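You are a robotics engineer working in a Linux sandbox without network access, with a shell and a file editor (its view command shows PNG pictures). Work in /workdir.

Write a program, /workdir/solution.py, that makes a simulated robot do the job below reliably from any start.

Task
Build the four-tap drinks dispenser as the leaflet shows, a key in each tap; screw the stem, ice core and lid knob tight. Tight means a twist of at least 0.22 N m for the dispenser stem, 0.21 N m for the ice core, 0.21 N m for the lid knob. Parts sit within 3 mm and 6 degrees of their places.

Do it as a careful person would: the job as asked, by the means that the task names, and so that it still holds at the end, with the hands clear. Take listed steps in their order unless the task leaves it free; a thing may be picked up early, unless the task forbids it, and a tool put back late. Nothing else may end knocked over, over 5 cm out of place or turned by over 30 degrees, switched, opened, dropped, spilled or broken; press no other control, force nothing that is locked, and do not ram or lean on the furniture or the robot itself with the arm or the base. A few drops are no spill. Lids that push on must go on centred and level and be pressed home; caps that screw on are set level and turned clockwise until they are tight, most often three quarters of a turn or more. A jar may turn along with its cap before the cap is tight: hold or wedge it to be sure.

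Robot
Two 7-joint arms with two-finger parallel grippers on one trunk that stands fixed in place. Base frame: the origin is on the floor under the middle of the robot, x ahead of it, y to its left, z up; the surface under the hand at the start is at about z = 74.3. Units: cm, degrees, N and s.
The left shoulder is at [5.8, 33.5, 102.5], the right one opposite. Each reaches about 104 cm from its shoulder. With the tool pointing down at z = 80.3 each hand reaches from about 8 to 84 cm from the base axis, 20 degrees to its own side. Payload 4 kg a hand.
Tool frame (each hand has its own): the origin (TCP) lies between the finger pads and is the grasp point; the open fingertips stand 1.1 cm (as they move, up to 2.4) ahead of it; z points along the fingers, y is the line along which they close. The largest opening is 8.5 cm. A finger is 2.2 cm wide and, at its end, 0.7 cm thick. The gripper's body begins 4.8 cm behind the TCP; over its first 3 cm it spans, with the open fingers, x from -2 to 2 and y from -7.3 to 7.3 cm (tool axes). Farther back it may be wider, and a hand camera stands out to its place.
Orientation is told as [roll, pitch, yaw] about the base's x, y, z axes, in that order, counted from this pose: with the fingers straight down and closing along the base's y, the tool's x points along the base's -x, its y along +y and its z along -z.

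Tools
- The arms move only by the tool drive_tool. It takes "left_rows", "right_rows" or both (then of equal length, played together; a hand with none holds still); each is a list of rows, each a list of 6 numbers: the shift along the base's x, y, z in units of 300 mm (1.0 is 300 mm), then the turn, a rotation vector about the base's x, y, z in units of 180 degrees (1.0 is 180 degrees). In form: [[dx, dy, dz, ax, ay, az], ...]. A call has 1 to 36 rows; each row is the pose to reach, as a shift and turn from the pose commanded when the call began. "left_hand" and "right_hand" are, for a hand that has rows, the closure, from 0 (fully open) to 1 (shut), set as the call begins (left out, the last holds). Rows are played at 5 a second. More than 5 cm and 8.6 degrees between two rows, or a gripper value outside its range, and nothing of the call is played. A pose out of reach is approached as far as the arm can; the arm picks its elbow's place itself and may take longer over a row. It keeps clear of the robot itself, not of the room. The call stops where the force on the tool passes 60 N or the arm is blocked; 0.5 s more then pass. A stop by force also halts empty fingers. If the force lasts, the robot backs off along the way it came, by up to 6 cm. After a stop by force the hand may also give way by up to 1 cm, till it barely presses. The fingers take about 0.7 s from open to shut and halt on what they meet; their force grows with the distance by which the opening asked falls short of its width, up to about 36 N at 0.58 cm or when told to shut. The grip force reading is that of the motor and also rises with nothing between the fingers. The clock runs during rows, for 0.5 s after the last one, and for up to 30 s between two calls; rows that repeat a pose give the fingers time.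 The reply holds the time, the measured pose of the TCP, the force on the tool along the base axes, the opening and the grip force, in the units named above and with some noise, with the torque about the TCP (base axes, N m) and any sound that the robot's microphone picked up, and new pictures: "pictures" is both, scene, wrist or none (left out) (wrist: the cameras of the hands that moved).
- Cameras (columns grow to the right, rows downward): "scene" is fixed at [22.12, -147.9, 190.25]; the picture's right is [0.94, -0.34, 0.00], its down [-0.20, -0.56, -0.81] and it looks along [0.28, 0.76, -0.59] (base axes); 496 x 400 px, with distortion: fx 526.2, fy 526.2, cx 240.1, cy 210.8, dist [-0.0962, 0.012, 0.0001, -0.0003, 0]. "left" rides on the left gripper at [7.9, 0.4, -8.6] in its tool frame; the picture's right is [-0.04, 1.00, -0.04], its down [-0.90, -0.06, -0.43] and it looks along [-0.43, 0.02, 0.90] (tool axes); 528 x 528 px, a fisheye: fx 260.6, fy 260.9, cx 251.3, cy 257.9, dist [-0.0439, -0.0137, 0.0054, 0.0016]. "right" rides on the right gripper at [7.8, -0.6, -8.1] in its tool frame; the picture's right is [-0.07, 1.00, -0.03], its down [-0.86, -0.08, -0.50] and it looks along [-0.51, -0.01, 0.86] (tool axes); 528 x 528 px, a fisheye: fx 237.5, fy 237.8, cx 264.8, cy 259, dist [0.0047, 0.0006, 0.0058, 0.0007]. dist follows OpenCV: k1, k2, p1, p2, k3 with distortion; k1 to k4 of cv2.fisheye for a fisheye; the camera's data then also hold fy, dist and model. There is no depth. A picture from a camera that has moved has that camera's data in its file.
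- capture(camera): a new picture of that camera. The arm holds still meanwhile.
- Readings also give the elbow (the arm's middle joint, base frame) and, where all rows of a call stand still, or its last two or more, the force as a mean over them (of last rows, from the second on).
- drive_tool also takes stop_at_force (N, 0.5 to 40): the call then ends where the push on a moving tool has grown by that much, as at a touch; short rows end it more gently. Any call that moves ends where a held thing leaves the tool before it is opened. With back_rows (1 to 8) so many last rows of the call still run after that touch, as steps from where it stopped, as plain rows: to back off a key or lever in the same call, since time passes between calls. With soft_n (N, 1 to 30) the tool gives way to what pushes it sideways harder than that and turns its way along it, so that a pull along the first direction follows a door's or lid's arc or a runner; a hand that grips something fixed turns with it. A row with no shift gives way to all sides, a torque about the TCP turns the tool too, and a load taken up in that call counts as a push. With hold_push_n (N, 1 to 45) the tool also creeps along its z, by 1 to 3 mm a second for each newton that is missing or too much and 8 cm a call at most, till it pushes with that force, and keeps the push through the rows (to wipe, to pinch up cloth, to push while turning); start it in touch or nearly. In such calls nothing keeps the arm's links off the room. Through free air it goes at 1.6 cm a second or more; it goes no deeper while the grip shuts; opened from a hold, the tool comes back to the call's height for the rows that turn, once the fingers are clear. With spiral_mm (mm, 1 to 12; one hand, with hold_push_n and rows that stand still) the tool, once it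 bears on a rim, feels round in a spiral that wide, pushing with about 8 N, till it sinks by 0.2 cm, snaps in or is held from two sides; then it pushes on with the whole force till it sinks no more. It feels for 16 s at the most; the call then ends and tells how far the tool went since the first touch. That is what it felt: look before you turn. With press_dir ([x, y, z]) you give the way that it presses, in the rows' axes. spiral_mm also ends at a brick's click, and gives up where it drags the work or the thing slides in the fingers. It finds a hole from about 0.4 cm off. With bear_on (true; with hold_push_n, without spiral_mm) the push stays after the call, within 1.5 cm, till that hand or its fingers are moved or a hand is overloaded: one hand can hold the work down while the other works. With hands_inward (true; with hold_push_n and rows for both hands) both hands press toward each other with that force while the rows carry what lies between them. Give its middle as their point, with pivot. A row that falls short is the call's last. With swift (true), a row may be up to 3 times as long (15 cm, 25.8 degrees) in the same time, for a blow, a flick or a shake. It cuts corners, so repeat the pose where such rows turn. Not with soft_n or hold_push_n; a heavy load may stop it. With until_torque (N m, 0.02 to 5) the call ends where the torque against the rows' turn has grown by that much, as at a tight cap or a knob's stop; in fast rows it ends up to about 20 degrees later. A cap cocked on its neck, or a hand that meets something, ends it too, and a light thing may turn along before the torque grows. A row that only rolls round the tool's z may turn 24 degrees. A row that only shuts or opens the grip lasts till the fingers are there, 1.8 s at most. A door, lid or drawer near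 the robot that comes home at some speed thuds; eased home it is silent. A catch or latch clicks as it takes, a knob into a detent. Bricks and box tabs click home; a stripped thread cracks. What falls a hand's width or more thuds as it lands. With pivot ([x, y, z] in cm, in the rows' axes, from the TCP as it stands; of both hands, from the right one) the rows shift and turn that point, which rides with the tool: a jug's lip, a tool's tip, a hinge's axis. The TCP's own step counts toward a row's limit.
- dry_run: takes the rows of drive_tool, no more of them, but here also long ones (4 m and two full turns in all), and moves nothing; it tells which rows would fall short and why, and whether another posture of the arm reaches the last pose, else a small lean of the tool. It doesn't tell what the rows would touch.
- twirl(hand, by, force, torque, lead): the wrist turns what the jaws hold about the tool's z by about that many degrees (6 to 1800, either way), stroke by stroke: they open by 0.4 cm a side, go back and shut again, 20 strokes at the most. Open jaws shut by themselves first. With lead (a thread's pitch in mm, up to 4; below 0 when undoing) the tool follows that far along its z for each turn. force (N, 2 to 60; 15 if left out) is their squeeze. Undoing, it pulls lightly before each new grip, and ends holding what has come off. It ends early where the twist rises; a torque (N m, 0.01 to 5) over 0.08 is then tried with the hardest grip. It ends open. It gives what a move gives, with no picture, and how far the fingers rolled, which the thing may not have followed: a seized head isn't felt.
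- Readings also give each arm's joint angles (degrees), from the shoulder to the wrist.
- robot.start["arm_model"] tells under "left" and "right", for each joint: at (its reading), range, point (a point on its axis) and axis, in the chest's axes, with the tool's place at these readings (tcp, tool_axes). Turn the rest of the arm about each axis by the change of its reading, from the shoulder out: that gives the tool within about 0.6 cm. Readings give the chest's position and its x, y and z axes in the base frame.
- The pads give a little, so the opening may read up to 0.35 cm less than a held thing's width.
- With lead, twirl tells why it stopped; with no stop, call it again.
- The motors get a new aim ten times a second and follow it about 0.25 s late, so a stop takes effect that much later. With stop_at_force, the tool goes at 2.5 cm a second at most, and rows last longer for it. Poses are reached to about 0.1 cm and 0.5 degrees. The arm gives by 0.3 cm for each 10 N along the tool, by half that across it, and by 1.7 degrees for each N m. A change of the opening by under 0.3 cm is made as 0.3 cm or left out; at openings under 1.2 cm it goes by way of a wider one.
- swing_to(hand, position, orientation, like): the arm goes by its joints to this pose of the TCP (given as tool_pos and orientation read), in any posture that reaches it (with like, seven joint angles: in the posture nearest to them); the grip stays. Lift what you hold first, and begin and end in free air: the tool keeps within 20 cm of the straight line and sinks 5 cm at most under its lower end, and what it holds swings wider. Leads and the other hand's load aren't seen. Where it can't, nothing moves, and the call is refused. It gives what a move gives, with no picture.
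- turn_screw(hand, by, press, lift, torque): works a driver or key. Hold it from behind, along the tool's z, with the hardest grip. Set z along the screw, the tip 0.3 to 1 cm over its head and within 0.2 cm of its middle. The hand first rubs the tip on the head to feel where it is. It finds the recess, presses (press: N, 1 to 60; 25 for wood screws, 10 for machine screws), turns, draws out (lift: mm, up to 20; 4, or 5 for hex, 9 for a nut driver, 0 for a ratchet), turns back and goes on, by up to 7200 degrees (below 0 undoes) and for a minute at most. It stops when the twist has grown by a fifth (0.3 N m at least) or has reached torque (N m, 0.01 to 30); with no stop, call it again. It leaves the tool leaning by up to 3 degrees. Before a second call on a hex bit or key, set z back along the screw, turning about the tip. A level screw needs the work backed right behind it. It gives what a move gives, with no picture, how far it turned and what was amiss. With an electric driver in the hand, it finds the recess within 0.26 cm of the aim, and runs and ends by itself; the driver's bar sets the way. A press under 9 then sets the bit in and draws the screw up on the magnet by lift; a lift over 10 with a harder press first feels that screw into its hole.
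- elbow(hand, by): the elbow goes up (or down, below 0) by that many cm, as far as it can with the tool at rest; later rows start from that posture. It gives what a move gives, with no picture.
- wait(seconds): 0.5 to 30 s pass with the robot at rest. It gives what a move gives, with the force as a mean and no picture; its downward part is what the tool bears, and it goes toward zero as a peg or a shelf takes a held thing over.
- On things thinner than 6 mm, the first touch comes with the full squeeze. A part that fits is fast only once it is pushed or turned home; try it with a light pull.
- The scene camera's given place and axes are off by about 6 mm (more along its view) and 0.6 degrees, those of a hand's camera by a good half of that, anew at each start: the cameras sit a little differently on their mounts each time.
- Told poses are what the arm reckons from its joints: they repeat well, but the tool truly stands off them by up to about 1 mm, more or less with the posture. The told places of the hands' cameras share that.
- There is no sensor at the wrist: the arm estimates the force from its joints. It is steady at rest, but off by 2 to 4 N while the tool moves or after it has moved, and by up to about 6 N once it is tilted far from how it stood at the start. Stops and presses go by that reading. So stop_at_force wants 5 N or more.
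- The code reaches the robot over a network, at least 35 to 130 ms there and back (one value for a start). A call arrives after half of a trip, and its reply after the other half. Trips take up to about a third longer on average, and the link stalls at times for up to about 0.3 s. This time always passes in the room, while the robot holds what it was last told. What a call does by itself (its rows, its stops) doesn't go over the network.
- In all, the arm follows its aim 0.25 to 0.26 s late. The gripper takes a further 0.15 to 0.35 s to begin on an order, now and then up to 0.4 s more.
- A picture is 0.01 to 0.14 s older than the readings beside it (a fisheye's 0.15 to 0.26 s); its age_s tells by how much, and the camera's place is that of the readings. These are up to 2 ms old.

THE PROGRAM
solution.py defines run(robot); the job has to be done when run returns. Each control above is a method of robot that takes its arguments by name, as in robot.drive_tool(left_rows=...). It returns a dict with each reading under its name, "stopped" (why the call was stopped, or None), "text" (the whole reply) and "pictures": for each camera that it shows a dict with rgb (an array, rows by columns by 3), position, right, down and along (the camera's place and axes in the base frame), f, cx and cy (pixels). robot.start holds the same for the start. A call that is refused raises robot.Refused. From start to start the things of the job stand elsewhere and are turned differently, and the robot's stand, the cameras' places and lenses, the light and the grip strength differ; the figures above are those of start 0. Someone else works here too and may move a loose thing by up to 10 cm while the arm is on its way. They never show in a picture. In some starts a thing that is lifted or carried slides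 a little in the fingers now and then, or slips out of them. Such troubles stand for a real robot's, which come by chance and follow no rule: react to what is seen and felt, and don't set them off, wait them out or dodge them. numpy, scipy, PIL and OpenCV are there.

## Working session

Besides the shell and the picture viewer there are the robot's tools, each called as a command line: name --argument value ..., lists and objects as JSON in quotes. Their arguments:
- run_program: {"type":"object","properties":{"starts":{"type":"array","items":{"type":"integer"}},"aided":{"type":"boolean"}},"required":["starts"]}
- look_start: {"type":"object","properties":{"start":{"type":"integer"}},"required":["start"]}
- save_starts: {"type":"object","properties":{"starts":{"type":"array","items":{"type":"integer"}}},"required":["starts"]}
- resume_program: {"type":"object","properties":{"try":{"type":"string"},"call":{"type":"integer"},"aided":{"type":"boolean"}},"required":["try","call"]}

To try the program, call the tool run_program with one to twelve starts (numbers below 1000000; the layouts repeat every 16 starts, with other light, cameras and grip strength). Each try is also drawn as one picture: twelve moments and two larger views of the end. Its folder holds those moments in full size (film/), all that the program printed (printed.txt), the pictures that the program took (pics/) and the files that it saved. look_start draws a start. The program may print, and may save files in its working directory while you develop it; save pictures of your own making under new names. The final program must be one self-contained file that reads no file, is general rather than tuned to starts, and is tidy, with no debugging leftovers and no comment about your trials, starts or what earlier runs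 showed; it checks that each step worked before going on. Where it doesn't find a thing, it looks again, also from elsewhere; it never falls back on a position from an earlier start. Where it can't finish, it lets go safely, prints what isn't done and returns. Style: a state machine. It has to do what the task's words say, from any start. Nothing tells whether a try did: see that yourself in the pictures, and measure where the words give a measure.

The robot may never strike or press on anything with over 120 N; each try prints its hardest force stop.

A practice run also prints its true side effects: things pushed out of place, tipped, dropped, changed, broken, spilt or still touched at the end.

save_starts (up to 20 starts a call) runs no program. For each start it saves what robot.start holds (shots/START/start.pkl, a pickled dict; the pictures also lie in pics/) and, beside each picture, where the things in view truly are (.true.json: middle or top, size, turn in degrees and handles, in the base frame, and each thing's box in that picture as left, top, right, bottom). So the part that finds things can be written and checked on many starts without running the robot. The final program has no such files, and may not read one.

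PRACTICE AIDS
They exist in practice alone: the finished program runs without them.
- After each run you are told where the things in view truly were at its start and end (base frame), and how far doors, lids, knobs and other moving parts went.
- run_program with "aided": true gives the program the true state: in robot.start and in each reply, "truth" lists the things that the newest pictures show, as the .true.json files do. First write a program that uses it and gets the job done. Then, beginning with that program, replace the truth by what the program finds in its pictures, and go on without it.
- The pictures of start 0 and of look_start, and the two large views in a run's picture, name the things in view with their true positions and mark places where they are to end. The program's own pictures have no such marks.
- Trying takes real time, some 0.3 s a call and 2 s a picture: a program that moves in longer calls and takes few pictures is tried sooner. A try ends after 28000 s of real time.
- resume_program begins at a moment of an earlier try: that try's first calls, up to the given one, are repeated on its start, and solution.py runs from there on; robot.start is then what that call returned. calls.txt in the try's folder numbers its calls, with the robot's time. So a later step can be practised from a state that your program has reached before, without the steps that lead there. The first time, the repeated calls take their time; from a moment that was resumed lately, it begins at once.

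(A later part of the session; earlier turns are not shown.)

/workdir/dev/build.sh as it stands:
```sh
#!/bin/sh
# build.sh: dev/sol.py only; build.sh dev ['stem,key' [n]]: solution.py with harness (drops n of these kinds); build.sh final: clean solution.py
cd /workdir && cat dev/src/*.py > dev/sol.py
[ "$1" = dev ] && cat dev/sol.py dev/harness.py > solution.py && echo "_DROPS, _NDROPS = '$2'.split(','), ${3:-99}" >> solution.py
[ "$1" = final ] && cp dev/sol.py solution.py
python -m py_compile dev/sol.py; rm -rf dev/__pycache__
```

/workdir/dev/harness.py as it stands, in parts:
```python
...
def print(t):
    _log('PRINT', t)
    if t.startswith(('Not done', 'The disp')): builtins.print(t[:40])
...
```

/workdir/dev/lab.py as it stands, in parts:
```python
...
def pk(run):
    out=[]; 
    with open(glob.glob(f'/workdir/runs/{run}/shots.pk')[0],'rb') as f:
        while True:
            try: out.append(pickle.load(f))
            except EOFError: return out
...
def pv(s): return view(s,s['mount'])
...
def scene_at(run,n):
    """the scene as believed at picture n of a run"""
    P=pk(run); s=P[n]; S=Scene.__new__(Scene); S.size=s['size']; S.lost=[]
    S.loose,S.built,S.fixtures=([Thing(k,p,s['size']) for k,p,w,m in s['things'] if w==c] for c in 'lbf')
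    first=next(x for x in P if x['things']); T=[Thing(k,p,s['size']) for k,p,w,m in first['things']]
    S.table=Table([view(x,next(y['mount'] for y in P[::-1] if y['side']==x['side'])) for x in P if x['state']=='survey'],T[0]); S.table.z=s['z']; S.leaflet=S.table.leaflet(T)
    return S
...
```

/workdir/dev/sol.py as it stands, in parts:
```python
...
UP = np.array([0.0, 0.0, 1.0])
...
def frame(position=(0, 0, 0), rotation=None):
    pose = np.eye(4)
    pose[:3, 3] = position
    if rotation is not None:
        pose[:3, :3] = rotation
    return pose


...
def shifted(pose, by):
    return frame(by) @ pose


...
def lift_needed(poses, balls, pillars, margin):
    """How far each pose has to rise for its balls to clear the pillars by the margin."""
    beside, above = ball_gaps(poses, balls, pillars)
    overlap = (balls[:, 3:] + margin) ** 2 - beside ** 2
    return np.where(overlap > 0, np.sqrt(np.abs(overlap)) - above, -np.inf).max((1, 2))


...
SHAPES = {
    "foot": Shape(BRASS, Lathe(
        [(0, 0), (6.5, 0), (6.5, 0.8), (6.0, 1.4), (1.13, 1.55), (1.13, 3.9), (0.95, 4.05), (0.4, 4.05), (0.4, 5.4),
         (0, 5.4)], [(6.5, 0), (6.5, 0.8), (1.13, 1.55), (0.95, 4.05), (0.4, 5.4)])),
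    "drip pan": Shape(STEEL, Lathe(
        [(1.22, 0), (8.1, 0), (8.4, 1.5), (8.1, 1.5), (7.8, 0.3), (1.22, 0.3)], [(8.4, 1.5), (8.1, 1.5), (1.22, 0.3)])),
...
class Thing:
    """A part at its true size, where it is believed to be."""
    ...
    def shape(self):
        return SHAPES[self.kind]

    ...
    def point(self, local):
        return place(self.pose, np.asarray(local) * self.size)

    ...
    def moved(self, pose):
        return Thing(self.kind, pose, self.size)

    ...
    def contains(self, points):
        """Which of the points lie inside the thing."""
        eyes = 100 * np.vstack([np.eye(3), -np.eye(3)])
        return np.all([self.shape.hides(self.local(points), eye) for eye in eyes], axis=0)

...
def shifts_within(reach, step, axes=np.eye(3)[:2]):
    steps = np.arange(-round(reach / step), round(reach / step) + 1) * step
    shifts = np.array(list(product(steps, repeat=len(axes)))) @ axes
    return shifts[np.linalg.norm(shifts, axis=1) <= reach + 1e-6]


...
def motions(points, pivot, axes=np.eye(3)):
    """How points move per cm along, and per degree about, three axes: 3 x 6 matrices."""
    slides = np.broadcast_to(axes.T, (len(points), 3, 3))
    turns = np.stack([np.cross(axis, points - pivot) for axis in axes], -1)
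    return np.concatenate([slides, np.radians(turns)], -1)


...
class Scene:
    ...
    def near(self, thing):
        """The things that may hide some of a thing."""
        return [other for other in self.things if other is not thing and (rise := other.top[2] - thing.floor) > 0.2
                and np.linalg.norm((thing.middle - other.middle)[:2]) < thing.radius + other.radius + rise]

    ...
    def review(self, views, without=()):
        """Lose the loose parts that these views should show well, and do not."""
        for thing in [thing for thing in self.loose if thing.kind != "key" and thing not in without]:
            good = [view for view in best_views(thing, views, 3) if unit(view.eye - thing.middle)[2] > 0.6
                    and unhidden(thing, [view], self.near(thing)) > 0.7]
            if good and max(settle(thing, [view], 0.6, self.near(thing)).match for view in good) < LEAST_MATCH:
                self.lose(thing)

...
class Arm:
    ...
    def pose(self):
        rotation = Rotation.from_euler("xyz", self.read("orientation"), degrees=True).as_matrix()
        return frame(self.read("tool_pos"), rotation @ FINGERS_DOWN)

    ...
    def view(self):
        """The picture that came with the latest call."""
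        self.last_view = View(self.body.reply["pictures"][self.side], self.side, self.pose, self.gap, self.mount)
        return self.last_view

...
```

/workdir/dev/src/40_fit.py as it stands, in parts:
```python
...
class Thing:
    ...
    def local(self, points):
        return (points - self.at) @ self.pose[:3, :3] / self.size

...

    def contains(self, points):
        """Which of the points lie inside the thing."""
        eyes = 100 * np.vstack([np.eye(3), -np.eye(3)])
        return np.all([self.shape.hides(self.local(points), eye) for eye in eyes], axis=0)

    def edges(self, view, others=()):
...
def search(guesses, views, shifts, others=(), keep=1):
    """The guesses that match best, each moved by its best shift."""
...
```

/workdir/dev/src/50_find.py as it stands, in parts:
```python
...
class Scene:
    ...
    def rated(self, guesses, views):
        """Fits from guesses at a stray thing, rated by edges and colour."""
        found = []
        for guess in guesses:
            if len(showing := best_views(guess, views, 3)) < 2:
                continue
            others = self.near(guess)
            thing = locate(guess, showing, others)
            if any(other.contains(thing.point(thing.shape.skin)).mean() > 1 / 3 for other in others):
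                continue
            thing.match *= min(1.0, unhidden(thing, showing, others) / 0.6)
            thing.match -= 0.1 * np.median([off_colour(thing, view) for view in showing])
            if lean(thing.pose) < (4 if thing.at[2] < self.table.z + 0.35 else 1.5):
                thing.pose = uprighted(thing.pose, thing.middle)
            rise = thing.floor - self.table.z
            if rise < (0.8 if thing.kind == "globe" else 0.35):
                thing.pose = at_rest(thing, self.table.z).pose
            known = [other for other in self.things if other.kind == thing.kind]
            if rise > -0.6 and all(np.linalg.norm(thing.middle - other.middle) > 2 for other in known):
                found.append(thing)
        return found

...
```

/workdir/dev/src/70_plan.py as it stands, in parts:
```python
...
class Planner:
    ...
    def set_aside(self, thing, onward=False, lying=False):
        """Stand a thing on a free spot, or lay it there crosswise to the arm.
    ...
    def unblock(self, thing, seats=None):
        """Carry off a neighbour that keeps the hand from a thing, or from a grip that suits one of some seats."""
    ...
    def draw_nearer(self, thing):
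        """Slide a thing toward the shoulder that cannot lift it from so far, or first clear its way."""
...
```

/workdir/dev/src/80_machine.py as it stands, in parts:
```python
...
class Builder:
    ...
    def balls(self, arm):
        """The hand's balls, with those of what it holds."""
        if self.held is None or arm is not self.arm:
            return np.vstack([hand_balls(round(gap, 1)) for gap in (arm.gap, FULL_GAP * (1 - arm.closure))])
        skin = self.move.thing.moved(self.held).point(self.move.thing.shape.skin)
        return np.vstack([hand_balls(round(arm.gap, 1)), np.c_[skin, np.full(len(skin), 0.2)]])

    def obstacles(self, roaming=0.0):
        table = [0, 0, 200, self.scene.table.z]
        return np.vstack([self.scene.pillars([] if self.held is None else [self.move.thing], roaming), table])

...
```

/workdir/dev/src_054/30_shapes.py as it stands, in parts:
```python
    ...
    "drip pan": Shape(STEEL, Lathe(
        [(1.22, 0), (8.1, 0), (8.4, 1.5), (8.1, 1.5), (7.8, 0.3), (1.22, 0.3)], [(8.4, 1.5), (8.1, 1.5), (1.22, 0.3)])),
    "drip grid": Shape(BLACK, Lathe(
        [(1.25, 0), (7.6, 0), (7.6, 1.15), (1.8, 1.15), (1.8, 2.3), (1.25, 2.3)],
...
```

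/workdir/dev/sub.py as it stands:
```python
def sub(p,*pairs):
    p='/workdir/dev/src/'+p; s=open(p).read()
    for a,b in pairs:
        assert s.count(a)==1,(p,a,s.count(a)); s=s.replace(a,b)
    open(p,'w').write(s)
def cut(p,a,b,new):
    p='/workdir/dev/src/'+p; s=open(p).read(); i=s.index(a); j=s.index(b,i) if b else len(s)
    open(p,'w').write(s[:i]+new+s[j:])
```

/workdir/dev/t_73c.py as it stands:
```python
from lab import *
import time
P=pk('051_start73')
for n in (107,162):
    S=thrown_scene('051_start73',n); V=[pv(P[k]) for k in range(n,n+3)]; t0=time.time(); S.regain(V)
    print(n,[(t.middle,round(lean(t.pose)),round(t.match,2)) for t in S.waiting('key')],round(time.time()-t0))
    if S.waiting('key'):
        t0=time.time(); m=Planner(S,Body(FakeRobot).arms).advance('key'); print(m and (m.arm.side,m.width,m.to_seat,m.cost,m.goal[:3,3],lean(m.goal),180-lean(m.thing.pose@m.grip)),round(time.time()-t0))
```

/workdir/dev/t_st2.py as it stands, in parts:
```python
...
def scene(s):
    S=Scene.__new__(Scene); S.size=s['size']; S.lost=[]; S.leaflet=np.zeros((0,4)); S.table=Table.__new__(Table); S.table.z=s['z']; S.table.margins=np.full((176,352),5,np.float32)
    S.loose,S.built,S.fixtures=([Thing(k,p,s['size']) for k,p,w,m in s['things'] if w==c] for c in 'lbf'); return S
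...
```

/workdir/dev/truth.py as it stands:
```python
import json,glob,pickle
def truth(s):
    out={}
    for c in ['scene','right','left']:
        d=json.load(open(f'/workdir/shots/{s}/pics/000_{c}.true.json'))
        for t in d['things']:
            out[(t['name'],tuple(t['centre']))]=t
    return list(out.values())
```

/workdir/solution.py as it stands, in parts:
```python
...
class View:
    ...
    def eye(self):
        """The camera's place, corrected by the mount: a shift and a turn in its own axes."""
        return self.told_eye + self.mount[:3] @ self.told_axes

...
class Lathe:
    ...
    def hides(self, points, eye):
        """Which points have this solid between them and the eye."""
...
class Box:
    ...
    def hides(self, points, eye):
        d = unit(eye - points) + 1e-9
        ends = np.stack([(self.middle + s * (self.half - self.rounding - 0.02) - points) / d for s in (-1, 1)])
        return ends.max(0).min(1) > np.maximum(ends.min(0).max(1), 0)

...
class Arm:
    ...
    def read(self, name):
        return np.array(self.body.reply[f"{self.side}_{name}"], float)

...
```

```bash
cd /workdir/dev; cat > t_reg2.py <<'EOF'
from lab import *
for run,n in (('027_start19',98),('027_start24',95)):
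    P=pk(run); S=scene_at(run,n); V=[pv(s) for s in P[n:n+3]]; c=[x for s in P[n:n+3] for x in s['truth'] if x['name']=='lid knob'][0]['centre']
    S.review(V); k=Thing('knob',frame(np.r_[c[:2],S.table.z]),S.size)
    print(run,c,[(t.kind,t.at,round(t.contains(k.point(k.shape.skin)).mean(),2)) for t in S.near(k)],[(x['name'],x['centre']) for x in P[n+1]['truth'] if x['name'] in('key block','seal rest')])
EOF
python t_reg2.py
```

```text
027_start19 [65.6, -18.5, 99.9] [('foot', array([ 65.1 , -18.96,  73.75]), np.float64(0.44)), ('drip pan', array([ 65.09, -18.98,  75.26]), np.float64(0.1)), ('drip grid', array([ 65.11, -18.87,  75.55]), np.float64(0.17)), ('stem', array([ 65.19, -18.98,  77.71]), np.float64(0.0)), ('tap ring', array([ 65.18, -18.98,  83.08]), np.float64(0.0)), ('key', array([ 71.84, -18.76,  84.93]), np.float64(0.0)), ('key', array([ 64.91, -12.36,  84.93]), np.float64(0.0)), ('key', array([ 65.35, -25.49,  84.93]), np.float64(0.0)), ('key', array([ 58.66, -19.05,  84.93]), np.float64(0.0)), ('seal', array([ 65.13, -19.03,  86.58]), np.float64(0.0)), ('globe', array([ 65.07, -19.05,  87.07]), np.float64(0.0)), ('ice core', array([ 65.22, -18.99,  87.55]), np.float64(0.0)), ('strainer', array([ 65.32, -18.93,  87.55]), np.float64(0.0)), ('lid', array([ 65.34, -18.92,  94.35]), np.float64(0.0))] [('seal rest', [60.3, -4.0, 74.3])]
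027_start24 [57.2, 2.4, 100.8] [('foot', array([57.27,  2.29, 73.28]), np.float64(0.38)), ('drip pan', array([57.29,  2.31, 74.87]), np.float64(0.15)), ('drip grid', array([57.27,  2.43, 75.18]), np.float64(0.15)), ('stem', array([57.22,  2.29, 77.46]), np.float64(0.0)), ('tap ring', array([57.23,  2.36, 83.14]), np.float64(0.0)), ('key', array([51.13, -1.01, 85.09]), np.float64(0.0)), ('key', array([63.22,  5.82, 85.09]), np.float64(0.0)), ('key', array([60.71, -3.75, 85.09]), np.float64(0.0)), ('key', array([53.63,  8.28, 85.09]), np.float64(0.0)), ('seal', array([57.24,  2.42, 86.84]), np.float64(0.0)), ('globe', array([57.23,  2.38, 87.35]), np.float64(0.0)), ('ice core', array([57.29,  2.32, 87.87]), np.float64(0.0)), ('strainer', array([57.37,  2.35, 87.87]), np.float64(0.0)), ('lid', array([57.47,  2.48, 95.06]), np.float64(0.0))] [('seal rest', [55.0, 14.5, 73.8])]
```

```bash
cd /workdir/dev; python - <<'EOF'
from sub import *
sub('50_find.py',
('''            if any(other.contains(thing.point(thing.shape.skin)).mean() > 1 / 3 for other in others):
''','''            if thing.kind == "key" and any(thing.share_inside(other) > 1 / 3 for other in others):
'''))
sub('40_fit.py',
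('''    def contains(self, points):
        """Which of the points lie inside the thing."""
        eyes = 100 * np.vstack([np.eye(3), -np.eye(3)])
        return np.all([self.shape.hides(self.local(points), eye) for eye in eyes], axis=0)
''','''    def share_inside(self, other):
        """How much of the thing's surface lies inside another thing."""
        skin, eyes = other.local(self.point(self.shape.skin)), 100 * np.vstack([np.eye(3), -np.eye(3)])
        return np.all([other.shape.hides(skin, eye) for eye in eyes], axis=0).mean()
'''))
EOF
./build.sh final; python t_73c.py; cat > lint.py <<'EOF'
import ast,re,collections
s=open('/workdir/solution.py').read(); t=ast.parse(s); words=collections.Counter(re.findall(r'\w+',s))
names=[n.name for n in ast.walk(t) if isinstance(n,(ast.FunctionDef,ast.ClassDef))]+[n.id for n in ast.walk(t) if isinstance(n,ast.Name) and isinstance(n.ctx,ast.Store)]+[n.attr for n in ast.walk(t) if isinstance(n,ast.Attribute) and isinstance(n.ctx,ast.Store)]+[(a.asname or a.name) for n in ast.walk(t) if isinstance(n,(ast.Import,ast.ImportFrom)) for a in n.names]
print('once:',sorted({n for n in names if words[n]==1}))
for f in ast.walk(t):
    if isinstance(f,ast.FunctionDef):
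        st={n.id for n in ast.walk(f) if isinstance(n,ast.Name) and isinstance(n.ctx,ast.Store)}|{a.arg for a in f.args.args}; ld={n.id for n in ast.walk(f) if isinstance(n,ast.Name) and isinstance(n.ctx,ast.Load)}
        if st-ld-{'_','self'}: print('unused',f.name,st-ld-{'_','self'})
L=s.split('\n'); print(len(L),'lines; long:',[(i+1,len(l)) for i,l in enumerate(L) if len(l)>120])
print([l.strip()[:80] for l in L if re.search(r'open\(|pickle|truth|trial|debug|TODO|\bruns?\b.*\d',l)])
EOF
python lint.py
```

```text
107 [(array([ 54.32, -34.37,  75.15]), 104, np.float64(0.43))] 9
None 0
162 [] 7
once: ['__missing__', 'approach', 'finish', 'inspect', 'plan', 'recover', 'survey']
2313 lines; long: [(762, 121), (902, 125), (1117, 122), (1662, 128), (1803, 129), (1935, 125), (2000, 122)]
[]
```

```bash
cd /workdir/dev; sed -n '762p;902p' ../solution.py; python - <<'EOF'
from sub import *
sub('30_shapes.py',('''(7.8, 0.3), (1.22, 0.3)], [(8.4, 1.5), (8.1, 1.5), (1.22, 0.3)])),''','''(7.8, 0.3), (1.22, 0.3)],
        [(8.4, 1.5), (8.1, 1.5), (1.22, 0.3)])),''')) if 0 else None
EOF
awk 'length>120 {print FILENAME":"FNR": "$0}' src/*.py
```

```text
            moves[..., 19 + 4 * n:23 + 4 * n] = motions(points, thing.at)[..., [0, 1, 2, 5]] * [1, 1, 1, len(points) > 1]
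        hidden = [solid.hides(other.local(spots), other.local(view.eye)) for other in others for solid in other.shape.solids]
src/45_calibrate.py:87:             moves[..., 19 + 4 * n:23 + 4 * n] = motions(points, thing.at)[..., [0, 1, 2, 5]] * [1, 1, 1, len(points) > 1]
src/50_find.py:121:         hidden = [solid.hides(other.local(spots), other.local(view.eye)) for other in others for solid in other.shape.solids]
src/50_find.py:336:         scene.loose, scene.built = [other for other in self.loose if other is not thing], self.built + [thing.moved(pose)]
src/70_plan.py:222:         level = np.linalg.norm(points[..., :2] - arm.shoulder[:2], axis=-1) - length * sine * (0.7 if SHAPES[kind].folds else 1)
src/70_plan.py:363:         return self.set_aside(thing, onward=True) or self.unblock(thing) or (self.draw_nearer(thing) if kind == "foot" else None)
src/80_machine.py:130:         return shifted(pose, UP * max(least, lift_needed(pose[None], self.balls(self.arm), self.obstacles(roaming), 1.0)[0]))
src/80_machine.py:195:         for shift in sorted(shifts_within(15, 1.5), key=lambda s: np.linalg.norm(s - steepest) + 0.6 * np.linalg.norm(s)):
```

```bash
cd /workdir/dev; python - <<'EOF'
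from sub import *
sub('45_calibrate.py',
('''            moves[..., 19 + 4 * n:23 + 4 * n] = motions(points, thing.at)[..., [0, 1, 2, 5]] * [1, 1, 1, len(points) > 1]
''','''            free = [1, 1, 1, len(points) > 1]
            moves[..., 19 + 4 * n:23 + 4 * n] = motions(points, thing.at)[..., [0, 1, 2, 5]] * free
'''))
sub('50_find.py',
('''other.local(view.eye)) for other in others for solid in other.shape.solids]
''','''other.local(view.eye))
                  for other in others for solid in other.shape.solids]
'''),
('''        scene.loose, scene.built = [other for other in self.loose if other is not thing], self.built + [thing.moved(pose)]
''','''        scene.loose = [other for other in self.loose if other is not thing]
        scene.built = self.built + [thing.moved(pose)]
'''))
sub('70_plan.py',
('''        level = np.linalg.norm(points[..., :2] - arm.shoulder[:2], axis=-1) - length * sine * (0.7 if SHAPES[kind].folds else 1)
''','''        gain = length * sine * (0.7 if SHAPES[kind].folds else 1)
        level = np.linalg.norm(points[..., :2] - arm.shoulder[:2], axis=-1) - gain
'''),
('''        return self.set_aside(thing, onward=True) or self.unblock(thing) or (self.draw_nearer(thing) if kind == "foot" else None)
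''','''        move = self.set_aside(thing, onward=True) or self.unblock(thing)
        return self.draw_nearer(thing) if move is None and kind == "foot" else move
'''))
sub('80_machine.py',
('''        return shifted(pose, UP * max(least, lift_needed(pose[None], self.balls(self.arm), self.obstacles(roaming), 1.0)[0]))
''','''        needed = lift_needed(pose[None], self.balls(self.arm), self.obstacles(roaming), 1.0)[0]
        return shifted(pose, UP * max(least, needed))
'''),
('''        for shift in sorted(shifts_within(15, 1.5), key=lambda s: np.linalg.norm(s - steepest) + 0.6 * np.linalg.norm(s)):
''','''        shifts = shifts_within(15, 1.5)
        for shift in sorted(shifts, key=lambda s: np.linalg.norm(s - steepest) + 0.6 * np.linalg.norm(s)):
'''))
EOF
grep -n "free" src/45_calibrate.py; ./build.sh final; python lint.py; cp -r src src_055
```

```text
87:            free = [1, 1, 1, len(points) > 1]
88:            moves[..., 19 + 4 * n:23 + 4 * n] = motions(points, thing.at)[..., [0, 1, 2, 5]] * free
once: ['__missing__', 'approach', 'finish', 'inspect', 'plan', 'recover', 'survey']
2320 lines; long: []
[]
```

```bash
cd /workdir/dev; ./build.sh dev
```

```text
(no output)
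```

run_program --starts '[80,81,82,83,84,85,86,87,88,89,90,91]' --aided true

```text
start 80: the program ran to its end; ended at 1088 s after 152 calls; force stops 0; side effects: dd stem on the floor; picture: runs/055_start80/film.png
truly, at the start (base frame, cm): dispenser foot middle [71.3, -7.8, 77.0], turned -114.0 degrees; drip pan middle [75.3, -27.5, 75.1], turned -90.0 degrees; drip grid middle [73.2, 10.8, 75.4], turned -111.0 degrees; tap ring middle [68.2, 26.7, 76.1], turned -47.0 degrees; tap key middle [55.8, -26.0, 76.5], turned -32.0 degrees; tap key middle [56.0, -30.2, 76.5], turned -13.0 degrees; tap key middle [56.1, -34.5, 76.5], turned -8.0 degrees; tap key middle [56.2, -38.8, 76.5], turned -117.0 degrees; rubber seal middle [58.3, -7.2, 75.7], turned 108.0 degrees; glass globe middle [85.3, 32.3, 78.3], turned -62.0 degrees; strainer ring middle [67.7, -49.6, 75.1], turned -69.0 degrees; dispenser lid middle [80.6, -48.7, 76.2], turned -85.0 degrees; dispenser stem middle [55.2, 10.4, 80.1], turned -95.0 degrees; ice core middle [62.8, -38.5, 80.3], turned -95.0 degrees; lid knob middle [61.7, -29.6, 75.8], turned -93.0 degrees; key block middle [56.0, -32.4, 75.2], turned -88.0 degrees
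truly, at the end (base frame, cm): dispenser foot middle [57.0, -61.9, 77.0], turned -145.0 degrees; drip pan middle [57.1, -61.8, 76.6], turned -120.0 degrees; drip grid middle [57.1, -61.9, 77.3], turned -150.0 degrees; tap ring middle [68.2, 26.7, 76.1], turned -47.0 degrees; tap key middle [55.8, -26.0, 76.5], turned -32.0 degrees; tap key middle [56.0, -30.2, 76.5], turned -13.0 degrees; tap key middle [56.1, -34.5, 76.5], turned -8.0 degrees; tap key middle [56.2, -38.8, 76.5], turned -117.0 degrees; rubber seal middle [58.3, -7.2, 75.7], turned 108.0 degrees; glass globe middle [85.3, 32.3, 78.3], turned -62.0 degrees; strainer ring middle [67.7, -49.6, 75.1], turned -69.0 degrees; dispenser lid middle [80.6, -48.7, 76.2], turned -85.0 degrees; dispenser stem middle [38.9, 34.6, 2.0], turned -158.0 degrees; ice core middle [62.8, -38.5, 80.3], turned -95.0 degrees; lid knob middle [61.7, -29.6, 75.8], turned -93.0 degrees
Not done: stem, tap ring, key, key, key,

start 81: the program ran to its end; ended at 868 s after 300 calls; force stops 0; side effects: none; picture: runs/055_start81/film.png
truly, at the start (base frame, cm): dispenser foot middle [67.6, -15.4, 77.2], turned -114.0 degrees; drip pan middle [80.2, 8.4, 75.1], turned -107.0 degrees; drip grid middle [77.3, -29.6, 75.5], turned -92.0 degrees; tap ring middle [63.2, 21.5, 76.2], turned -39.0 degrees; tap key middle [55.8, -26.4, 76.6], turned -33.0 degrees; tap key middle [56.5, -30.8, 76.6], turned -75.0 degrees; tap key middle [57.3, -35.2, 76.6], turned -147.0 degrees; tap key middle [58.1, -39.6, 76.6], turned 35.0 degrees; rubber seal middle [53.6, -0.9, 75.7], turned -86.0 degrees; glass globe middle [88.5, 25.6, 78.6], turned -67.0 degrees; strainer ring middle [60.9, -54.1, 75.1],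 turned -74.0 degrees; dispenser lid middle [77.5, -51.6, 76.3], turned -92.0 degrees; dispenser stem middle [64.3, 4.9, 80.3], turned -93.0 degrees; ice core middle [67.2, -41.3, 80.5], turned -65.0 degrees; lid knob middle [63.6, -29.5, 75.9], turned -88.0 degrees; seal rest middle [54.1, -0.7, 74.9], turned -91.0 degrees
truly, at the end (base frame, cm): drip pan middle [60.9, -13.0, 76.7], turned -121.0 degrees; drip grid middle [61.0, -12.9, 77.4], turned -76.0 degrees; tap ring middle [61.0, -13.0, 86.2], turned -24.0 degrees; tap key middle [58.1, -19.5, 88.2], turned -25.0 degrees; tap key middle [63.9, -6.5, 88.2], turned -23.0 degrees; tap key middle [67.4, -15.9, 88.2], turned -114.0 degrees; tap key middle [54.5, -10.1, 88.2], turned 67.0 degrees; rubber seal middle [60.9, -13.0, 88.3], turned -110.0 degrees; glass globe middle [60.9, -13.0, 92.8], turned -106.0 degrees; strainer ring middle [60.9, -13.0, 89.9], turned -26.0 degrees; dispenser lid middle [61.0, -12.9, 98.4], turned -63.0 degrees; dispenser stem middle [61.0, -13.0, 84.6], turned 47.0 degrees; ice core middle [61.0, -13.0, 95.3], turned 78.0 degrees; lid knob middle [61.0, -13.0, 101.9], turned 69.0 degrees
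The dispenser is built.

start 82: the program ran to its end; ended at 868 s after 291 calls; force stops 0; side effects: none; picture: runs/055_start82/film.png
truly, at the start (base frame, cm): dispenser foot middle [70.6, -26.4, 76.7], turned -80.0 degrees; drip pan middle [83.8, -6.2, 74.8], turned -98.0 degrees; drip grid middle [70.2, -45.9, 75.1], turned -101.0 degrees; tap ring middle [72.3, 6.8, 75.8], turned -49.0 degrees; tap key middle [53.8, -40.1, 76.2], turned 64.0 degrees; tap key middle [53.0, -44.2, 76.2], turned 19.0 degrees; tap key middle [52.2, -48.3, 76.2], turned -17.0 degrees; tap key middle [51.4, -52.4, 76.2], turned -10.0 degrees; rubber seal middle [54.9, -15.7, 75.3], turned 103.0 degrees; glass globe middle [86.3, 10.3, 78.0], turned -87.0 degrees; strainer ring middle [57.9, -65.6, 74.8], turned -94.0 degrees; dispenser lid middle [72.0, -67.2, 75.8], turned -126.0 degrees; dispenser stem middle [68.1, -11.0, 79.7], turned -121.0 degrees; ice core middle [57.1, -48.7, 79.9], turned -76.0 degrees; lid knob middle [50.8, -32.0, 75.5], turned -114.0 degrees; key block middle [52.6, -46.2, 74.9], turned -101.0 degrees
truly, at the end (base frame, cm): drip pan middle [66.2, -27.0, 76.3], turned -114.0 degrees; drip grid middle [66.2, -26.9, 76.9], turned -91.0 degrees; tap ring middle [66.1, -27.0, 85.2], turned -111.0 degrees; tap key middle [72.3, -29.4, 87.1], turned 69.0 degrees; tap key middle [59.8, -24.6, 87.1], turned 70.0 degrees; tap key middle [63.7, -33.2, 87.1], turned -21.0 degrees; rubber seal middle [66.1, -27.0, 87.2], turned 81.0 degrees; glass globe middle [66.0, -27.0, 91.4], turned -107.0 degrees; strainer ring middle [66.1, -27.0, 88.7], turned -41.0 degrees; dispenser lid middle [66.1, -26.9, 96.7], turned -99.0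 degrees; dispenser stem middle [66.1, -27.0, 83.7], turned -117.0 degrees; ice core middle [66.1, -27.0, 93.8], turned -77.0 degrees; lid knob middle [66.1, -27.0, 100.0], turned -77.0 degrees; key block middle [52.6, -46.2, 74.9], turned -101.0 degrees
The dispenser is built.

start 83: the program ran to its end; ended at 1057 s after 351 calls; force stops 0; side effects: none; picture: runs/055_start83/film.png
truly, at the start (base frame, cm): dispenser foot middle [72.2, -22.4, 76.4], turned -59.0 degrees; drip pan middle [85.5, -1.6, 74.5], turned -67.0 degrees; drip grid middle [76.8, -42.6, 74.9], turned -104.0 degrees; tap ring middle [66.3, 19.2, 75.5], turned -74.0 degrees; tap key middle [56.3, -37.2, 75.9], turned 65.0 degrees; tap key middle [55.7, -41.3, 75.9], turned -26.0 degrees; tap key middle [55.2, -45.5, 75.9], turned 173.0 degrees; tap key middle [54.6, -49.6, 75.9], turned 24.0 degrees; rubber seal middle [60.6, -3.7, 75.0], turned 52.0 degrees; glass globe middle [91.6, 18.7, 77.7], turned -140.0 degrees; strainer ring middle [57.8, -57.5, 74.5], turned -86.0 degrees; dispenser lid middle [74.6, -61.4, 75.6], turned -102.0 degrees; dispenser stem middle [68.9, -4.8, 79.4], turned -139.0 degrees; ice core middle [63.9, -47.6, 79.6], turned -120.0 degrees; lid knob middle [63.2, -40.1, 75.3], turned -104.0 degrees; key block middle [55.4, -43.4, 74.6], turned -98.0 degrees
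truly, at the end (base frame, cm): drip pan middle [64.9, -22.9, 76.0], turned -84.0 degrees; drip grid middle [64.9, -23.0, 76.6], turned -94.0 degrees; tap ring middle [65.0, -23.0, 84.9], turned -103.0 degrees; tap key middle [71.4, -24.5, 86.7], turned 77.0 degrees; tap key middle [66.4, -16.6, 86.7], turned -13.0 degrees; tap key middle [63.5, -29.5, 86.7], turned 165.0 degrees; tap key middle [58.5, -21.5, 86.7], turned 77.0 degrees; rubber seal middle [64.9, -23.1, 86.9], turned 21.0 degrees; glass globe middle [64.8, -23.1, 91.0], turned 175.0 degrees; strainer ring middle [64.9, -23.1, 88.3], turned -49.0 degrees; dispenser lid middle [64.8, -23.0, 96.2], turned -73.0 degrees; dispenser stem middle [64.9, -23.0, 83.4], turned -179.0 degrees; ice core middle [64.9, -23.0, 93.4], turned -163.0 degrees; lid knob middle [64.9, -23.0, 99.5], turned 135.0 degrees; key block middle [55.4, -43.4, 74.6], turned -98.0 degrees
The dispenser is built.

start 84: the program ran to its end; ended at 837 s after 282 calls; force stops 0; side effects: none; picture: runs/055_start84/film.png
truly, at the start (base frame, cm): dispenser foot middle [74.2, -16.2, 77.3], turned -76.0 degrees; drip pan middle [87.4, 4.6, 75.3], turned -88.0 degrees; drip grid middle [66.7, 21.2, 75.7], turned -94.0 degrees; tap ring middle [74.4, -32.5, 76.4], turned -57.0 degrees; tap key middle [53.9, -22.1, 76.8], turned 174.0 degrees; tap key middle [54.4, -26.5, 76.8], turned -87.0 degrees; tap key middle [54.9, -30.9, 76.8], turned 76.0 degrees; tap key middle [55.5, -35.3, 76.8], turned -109.0 degrees; rubber seal middle [55.8, -0.1, 75.8], turned 50.0 degrees; glass globe middle [90.6, 26.2, 78.7], turned -91.0 degrees; strainer ring middle [63.1, -48.1, 75.3], turned -85.0 degrees; dispenser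 lid middle [77.9, -47.6, 76.4], turned -72.0 degrees; dispenser stem middle [63.7, -0.4, 80.5], turned -100.0 degrees; ice core middle [63.4, -37.9, 80.7], turned -94.0 degrees; lid knob middle [61.1, -25.4, 76.1], turned -43.0 degrees; seal rest middle [55.8, -0.1, 75.1], turned -130.0 degrees
truly, at the end (base frame, cm): dispenser foot middle [54.1, -62.1, 77.3], turned -136.0 degrees; drip pan middle [54.0, -62.1, 76.9], turned -104.0 degrees; drip grid middle [54.1, -62.2, 77.6], turned -136.0 degrees; tap ring middle [54.1, -62.1, 86.4], turned -80.0 degrees; tap key middle [47.2, -63.4, 88.4], turned 100.0 degrees; tap key middle [61.1, -60.8, 88.3], turned 99.0 degrees; tap key middle [55.4, -69.1, 88.3], turned 10.0 degrees; glass globe middle [54.0, -62.0, 92.9], turned 172.0 degrees; strainer ring middle [54.0, -62.0, 90.0], turned -97.0 degrees; dispenser lid middle [54.0, -62.1, 98.5], turned -85.0 degrees; dispenser stem middle [54.1, -62.1, 84.7], turned 137.0 degrees; ice core middle [54.1, -62.1, 95.4], turned 130.0 degrees; lid knob middle [54.1, -62.1, 102.0], turned 76.0 degrees
The dispenser is built.

start 85: the program ran to its end; ended at 986 s after 329 calls; force stops 0; side effects: none; picture: runs/055_start85/film.png
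truly, at the start (base frame, cm): dispenser foot middle [75.6, -14.2, 76.5], turned -90.0 degrees; drip pan middle [80.4, 3.4, 74.5], turned -102.0 degrees; drip grid middle [72.1, -35.5, 74.9], turned -71.0 degrees; tap ring middle [67.3, 15.4, 75.5], turned -67.0 degrees; tap key middle [50.9, -30.7, 75.9], turned -79.0 degrees; tap key middle [50.6, -35.0, 75.9], turned -1.0 degrees; tap key middle [50.3, -39.3, 75.9], turned -157.0 degrees; tap key middle [49.9, -43.6, 75.9], turned 95.0 degrees; rubber seal middle [62.2, -16.0, 75.1], turned -69.0 degrees; glass globe middle [91.3, 17.2, 77.8], turned -89.0 degrees; strainer ring middle [49.6, -55.0, 74.5], turned -142.0 degrees; dispenser lid middle [74.7, -53.9, 75.6], turned -84.0 degrees; dispenser stem middle [58.5, 4.8, 79.5], turned -122.0 degrees; ice core middle [58.4, -41.3, 79.7], turned -91.0 degrees; lid knob middle [58.0, -22.1, 75.2], turned -94.0 degrees; seal rest middle [61.9, -16.2, 74.3], turned -97.0 degrees
truly, at the end (base frame, cm): drip pan middle [57.9, -3.0, 76.0], turned -132.0 degrees; drip grid middle [58.0, -2.9, 76.7], turned -45.0 degrees; tap ring middle [57.9, -3.0, 85.2], turned -99.0 degrees; tap key middle [64.7, -4.1, 87.2], turned -98.0 degrees; tap key middle [56.9, -9.8, 87.2], turned -9.0 degrees; tap key middle [51.0, -2.0, 87.2], turned -98.0 degrees; tap key middle [59.0, 3.7, 87.2], turned 172.0 degrees; rubber seal middle [57.9, -3.1, 87.3], turned -76.0 degrees; glass globe middle [58.0, -3.1, 91.6], turned -143.0 degrees; strainer ring middle [57.9, -3.0, 88.8], turned -96.0 degrees; dispenser lid middle [58.0, -3.0, 97.0], turned -40.0 degrees; dispenser stem middle [57.9, -3.0, 83.7], turned -139.0 degrees; ice core middle [57.9, -3.0, 94.0], turned -112.0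 degrees; lid knob middle [57.9, -3.0, 100.4], turned -19.0 degrees
The dispenser is built.

start 86: the program ran to its end; ended at 831 s after 290 calls; force stops 0; side effects: none; picture: runs/055_start86/film.png
truly, at the start (base frame, cm): dispenser foot middle [66.3, -27.9, 76.8], turned -64.0 degrees; drip pan middle [84.1, -6.8, 74.9], turned -109.0 degrees; drip grid middle [69.3, -48.7, 75.2], turned -86.0 degrees; tap ring middle [71.7, 9.2, 75.9], turned -48.0 degrees; tap key middle [54.0, -34.9, 76.3], turned -80.0 degrees; tap key middle [53.1, -39.0, 76.3], turned -136.0 degrees; tap key middle [52.1, -43.1, 76.3], turned -77.0 degrees; tap key middle [51.2, -47.3, 76.3], turned -49.0 degrees; rubber seal middle [69.6, -15.0, 75.5], turned -106.0 degrees; glass globe middle [90.9, 9.0, 78.1], turned -75.0 degrees; strainer ring middle [56.6, -59.4, 74.9], turned -81.0 degrees; dispenser lid middle [69.3, -64.1, 75.9], turned -85.0 degrees; dispenser stem middle [65.7, -4.3, 79.8], turned -109.0 degrees; ice core middle [57.8, -49.1, 80.0], turned -106.0 degrees; lid knob middle [59.4, -44.6, 75.6], turned -134.0 degrees; key block middle [52.6, -41.1, 75.0], turned -103.0 degrees
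truly, at the end (base frame, cm): drip pan middle [66.4, -27.9, 76.4], turned -109.0 degrees; drip grid middle [66.4, -27.9, 77.0], turned -75.0 degrees; tap ring middle [66.4, -27.9, 85.3], turned -83.0 degrees; tap key middle [59.7, -28.8, 87.2], turned -82.0 degrees; tap key middle [67.2, -34.6, 87.2], turned -174.0 degrees; tap key middle [73.1, -27.2, 87.2], turned -84.0 degrees; tap key middle [65.6, -21.3, 87.2], turned 6.0 degrees; rubber seal middle [66.4, -27.9, 87.4], turned -131.0 degrees; glass globe middle [66.3, -27.8, 91.6], turned -112.0 degrees; strainer ring middle [66.4, -27.9, 88.8], turned -54.0 degrees; dispenser lid middle [66.4, -27.8, 96.8], turned -55.0 degrees; dispenser stem middle [66.4, -27.9, 83.8], turned 75.0 degrees; ice core middle [66.4, -27.9, 93.9], turned 55.0 degrees; lid knob middle [66.4, -27.9, 100.1], turned -63.0 degrees; key block middle [52.6, -41.1, 75.0], turned -103.0 degrees
The dispenser is built.

start 87: the program ran to its end; ended at 954 s after 325 calls; force stops 0; side effects: none; picture: runs/055_start87/film.png
truly, at the start (base frame, cm): dispenser foot middle [70.7, -12.2, 77.5], turned -86.0 degrees; drip pan middle [76.2, 5.4, 75.6], turned -79.0 degrees; drip grid middle [65.4, 23.0, 76.0], turned -98.0 degrees; tap ring middle [76.9, -29.8, 76.6], turned -59.0 degrees; tap key middle [57.3, -20.9, 77.0], turned 100.0 degrees; tap key middle [58.0, -25.1, 77.0], turned 107.0 degrees; tap key middle [58.7, -29.3, 77.0], turned -14.0 degrees; tap key middle [59.5, -33.6, 77.0], turned -63.0 degrees; rubber seal middle [58.1, -2.6, 76.1], turned 59.0 degrees; glass globe middle [84.8, 27.5, 78.9], turned -74.0 degrees; strainer ring middle [54.9, -44.5, 75.6], turned -58.0 degrees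; dispenser lid middle [78.2, -46.4, 76.7], turned -92.0 degrees; dispenser stem middle [62.6, 9.7, 80.6], turned -94.0 degrees; ice core middle [65.2, -37.2, 80.8], turned -125.0 degrees; lid knob middle [65.9, -24.0, 76.3], turned -88.0 degrees; key block middle [58.4, -27.2, 75.7], turned -80.0 degrees
truly, at the end (base frame, cm): dispenser foot middle [58.1, -60.8, 77.5], turned -135.0 degrees; drip pan middle [58.1, -60.7, 77.1], turned -143.0 degrees; drip grid middle [58.1, -60.7, 77.8], turned -145.0 degrees; tap ring middle [58.1, -60.9, 86.2], turned -78.0 degrees; tap key middle [59.5, -67.6, 88.1], turned 11.0 degrees; tap key middle [56.8, -54.2, 88.1], turned 11.0 degrees; tap key middle [51.5, -62.2, 88.1], turned -78.0 degrees; tap key middle [64.8, -59.5, 88.1], turned -77.0 degrees; glass globe middle [58.1, -60.7, 92.5], turned -169.0 degrees; strainer ring middle [58.0, -60.8, 89.7], turned -73.0 degrees; dispenser lid middle [58.0, -60.8, 97.9], turned -108.0 degrees; dispenser stem middle [58.1, -60.8, 84.7], turned 137.0 degrees; ice core middle [58.1, -60.8, 94.9], turned 95.0 degrees; lid knob middle [58.1, -60.8, 101.3], turned -24.0 degrees
The dispenser is built.

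start 88: the program ran to its end; ended at 975 s after 319 calls; force stops 0; side effects: none; picture: runs/055_start88/film.png
truly, at the start (base frame, cm): dispenser foot middle [67.3, 0.7, 76.0], turned -98.0 degrees; drip pan middle [89.7, 20.7, 74.0], turned -83.0 degrees; drip grid middle [85.1, -16.3, 74.4], turned -54.0 degrees; tap ring middle [87.5, -34.6, 75.1], turned -16.0 degrees; tap key middle [60.5, -10.9, 75.5], turned -159.0 degrees; tap key middle [61.2, -15.2, 75.5], turned -59.0 degrees; tap key middle [61.9, -19.6, 75.5], turned 23.0 degrees; tap key middle [62.6, -23.9, 75.5], turned -173.0 degrees; rubber seal middle [54.9, 14.7, 74.6], turned 91.0 degrees; glass globe middle [75.0, 43.8, 77.4], turned -77.0 degrees; strainer ring middle [73.6, -38.6, 74.0], turned -77.0 degrees; dispenser lid middle [58.1, 33.9, 75.1], turned -52.0 degrees; dispenser stem middle [59.5, 22.3, 79.2], turned -86.0 degrees; ice core middle [69.2, -23.6, 79.3], turned -96.0 degrees; lid knob middle [67.6, -11.3, 74.8], turned -75.0 degrees; seal rest middle [55.1, 14.6, 73.8], turned -97.0 degrees
truly, at the end (base frame, cm): drip pan middle [57.0, 2.2, 75.6], turned -144.0 degrees; drip grid middle [57.0, 2.2, 76.3], turned -15.0 degrees; tap ring middle [57.1, 2.1, 85.0], turned 25.0 degrees; tap key middle [60.0, -4.3, 86.9], turned -158.0 degrees; tap key middle [63.5, 5.0, 86.9], turned -65.0 degrees; tap key middle [50.7, -0.9, 86.9], turned 112.0 degrees; tap key middle [54.1, 8.5, 86.9], turned -155.0 degrees; glass globe middle [57.0, 2.1, 91.5], turned -131.0 degrees; strainer ring middle [57.0, 2.0, 88.6], turned -36.0 degrees; dispenser lid middle [57.0, 2.1, 97.0], turned -83.0 degrees; dispenser stem middle [57.0, 2.1, 83.4],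 turned 122.0 degrees; ice core middle [57.0, 2.1, 93.9], turned 111.0 degrees; lid knob middle [57.0, 2.1, 100.4], turned -93.0 degrees
The dispenser is built.

start 89: the program ran to its end; ended at 1034 s after 342 calls; force stops 0; side effects: none; picture: runs/055_start89/film.png
truly, at the start (base frame, cm): dispenser foot middle [74.4, -22.0, 77.3], turned -91.0 degrees; drip pan middle [82.2, 2.7, 75.2], turned -69.0 degrees; drip grid middle [71.3, -60.8, 75.6], turned -101.0 degrees; tap ring middle [67.9, 13.9, 76.3], turned -52.0 degrees; tap key middle [51.1, -31.7, 76.7], turned 82.0 degrees; tap key middle [50.2, -36.1, 76.7], turned 3.0 degrees; tap key middle [49.2, -40.5, 76.7], turned -153.0 degrees; tap key middle [48.3, -44.8, 76.7], turned 175.0 degrees; rubber seal middle [60.2, -15.6, 75.8], turned 65.0 degrees; glass globe middle [84.9, 23.0, 78.7], turned -84.0 degrees; strainer ring middle [55.7, -57.4, 75.2], turned -145.0 degrees; dispenser lid middle [68.8, -40.9, 76.4], turned -108.0 degrees; dispenser stem middle [65.3, -1.1, 80.4], turned -108.0 degrees; ice core middle [55.1, -48.7, 80.6], turned -94.0 degrees; lid knob middle [50.7, -26.0, 76.0], turned -57.0 degrees; key block middle [49.7, -38.3, 75.3], turned -102.0 degrees
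truly, at the end (base frame, cm): drip pan middle [65.0, -29.0, 76.8], turned -84.0 degrees; drip grid middle [65.2, -28.9, 77.5], turned -68.0 degrees; tap ring middle [65.1, -28.9, 86.3], turned -94.0 degrees; tap key middle [72.2, -29.4, 88.3], turned 84.0 degrees; tap key middle [65.6, -21.9, 88.3], turned -5.0 degrees; tap key middle [58.1, -28.4, 88.3], turned -94.0 degrees; tap key middle [64.6, -36.0, 88.3], turned 176.0 degrees; rubber seal middle [65.1, -29.0, 88.4], turned 58.0 degrees; glass globe middle [65.0, -29.0, 92.9], turned -120.0 degrees; strainer ring middle [65.1, -29.0, 90.0], turned -121.0 degrees; dispenser lid middle [65.1, -29.0, 98.4], turned -99.0 degrees; dispenser stem middle [65.1, -29.0, 84.7], turned 105.0 degrees; ice core middle [65.1, -29.0, 95.3], turned 115.0 degrees; lid knob middle [65.1, -29.0, 101.9], turned 43.0 degrees; key block middle [49.7, -38.3, 75.3], turned -102.0 degrees
The dispenser is built.

start 90: the program ran to its end; ended at 946 s after 316 calls; force stops 0; side effects: none; picture: runs/055_start90/film.png
truly, at the start (base frame, cm): dispenser foot middle [71.6, -12.6, 75.8], turned -107.0 degrees; drip pan middle [81.0, 3.2, 73.8], turned -91.0 degrees; drip grid middle [75.5, -34.8, 74.2], turned -99.0 degrees; tap ring middle [64.7, 21.2, 74.9], turned -72.0 degrees; tap key middle [56.3, -31.0, 75.2], turned -140.0 degrees; tap key middle [55.3, -35.1, 75.2], turned -1.0 degrees; tap key middle [54.4, -39.2, 75.2], turned 43.0 degrees; tap key middle [53.5, -43.3, 75.2], turned 102.0 degrees; rubber seal middle [54.8, -6.1, 74.5], turned 79.0 degrees; glass globe middle [84.2, 23.7, 77.1], turned -123.0 degrees; strainer ring middle [60.4, -57.7, 73.8], turned -54.0 degrees;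 dispenser lid middle [77.1, -54.2, 74.9], turned -94.0 degrees; dispenser stem middle [66.2, 1.0, 78.7], turned -119.0 degrees; ice core middle [64.8, -45.3, 78.9], turned -74.0 degrees; lid knob middle [61.3, -34.6, 74.6], turned -80.0 degrees; key block middle [54.9, -37.1, 73.9], turned -103.0 degrees
truly, at the end (base frame, cm): drip pan middle [64.0, -17.0, 75.3], turned -118.0 degrees; drip grid middle [64.0, -17.1, 76.0], turned -76.0 degrees; tap ring middle [63.9, -17.1, 84.3], turned -96.0 degrees; tap key middle [57.2, -16.4, 86.2], turned -94.0 degrees; tap key middle [63.2, -23.8, 86.2], turned -7.0 degrees; tap key middle [70.5, -17.8, 86.2], turned 85.0 degrees; tap key middle [64.6, -10.4, 86.2], turned 175.0 degrees; rubber seal middle [63.9, -17.1, 86.3], turned 58.0 degrees; glass globe middle [63.9, -17.0, 90.5], turned -160.0 degrees; strainer ring middle [64.0, -17.0, 87.7], turned -17.0 degrees; dispenser lid middle [64.0, -17.0, 95.7], turned -66.0 degrees; dispenser stem middle [63.9, -17.1, 82.8], turned 70.0 degrees; ice core middle [63.9, -17.1, 92.8], turned 113.0 degrees; lid knob middle [63.9, -17.1, 99.0], turned 1.0 degrees
The dispenser is built.

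start 91: the program ran to its end; ended at 1074 s after 365 calls; force stops 0; side effects: none; picture: runs/055_start91/film.png
truly, at the start (base frame, cm): dispenser foot middle [70.2, -11.1, 77.1], turned -98.0 degrees; drip pan middle [75.9, -31.0, 75.2], turned -84.0 degrees; drip grid middle [74.1, 4.7, 75.5], turned -112.0 degrees; tap ring middle [67.3, 27.8, 76.2], turned -15.0 degrees; tap key middle [50.4, -28.8, 76.6], turned 171.0 degrees; tap key middle [51.2, -32.9, 76.6], turned -22.0 degrees; tap key middle [52.0, -37.1, 76.6], turned 106.0 degrees; tap key middle [52.8, -41.2, 76.6], turned -135.0 degrees; rubber seal middle [57.6, -7.6, 75.8], turned 114.0 degrees; glass globe middle [90.7, 18.6, 78.4], turned -113.0 degrees; strainer ring middle [63.1, -57.5, 75.2], turned -83.0 degrees; dispenser lid middle [76.0, -47.0, 76.3], turned -79.0 degrees; dispenser stem middle [63.3, -0.5, 80.1], turned -78.0 degrees; ice core middle [60.1, -43.0, 80.3], turned -59.0 degrees; lid knob middle [53.4, -15.6, 75.9], turned -81.0 degrees; key block middle [51.6, -35.0, 75.3], turned -79.0 degrees
truly, at the end (base frame, cm): drip pan middle [65.0, -22.9, 76.7], turned -116.0 degrees; drip grid middle [65.1, -22.9, 77.3], turned -129.0 degrees; tap ring middle [64.9, -22.9, 85.7], turned -40.0 degrees; tap key middle [59.8, -18.6, 87.6], turned -130.0 degrees; tap key middle [60.6, -28.0, 87.6], turned -40.0 degrees; tap key middle [69.2, -17.7, 87.6], turned 140.0 degrees; tap key middle [70.1, -27.2, 87.6], turned -130.0 degrees; glass globe middle [64.9, -22.9, 91.9], turned -152.0 degrees; strainer ring middle [64.9, -22.9, 89.2], turned -62.0 degrees; dispenser lid middle [64.9, -22.9, 97.2], turned -55.0 degrees; dispenser stem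 middle [65.0, -22.9, 84.1], turned 45.0 degrees; ice core middle [65.0, -22.9, 94.3], turned 50.0 degrees; lid knob middle [65.0, -22.9, 100.5], turned 87.0 degrees
The dispenser is built.
```

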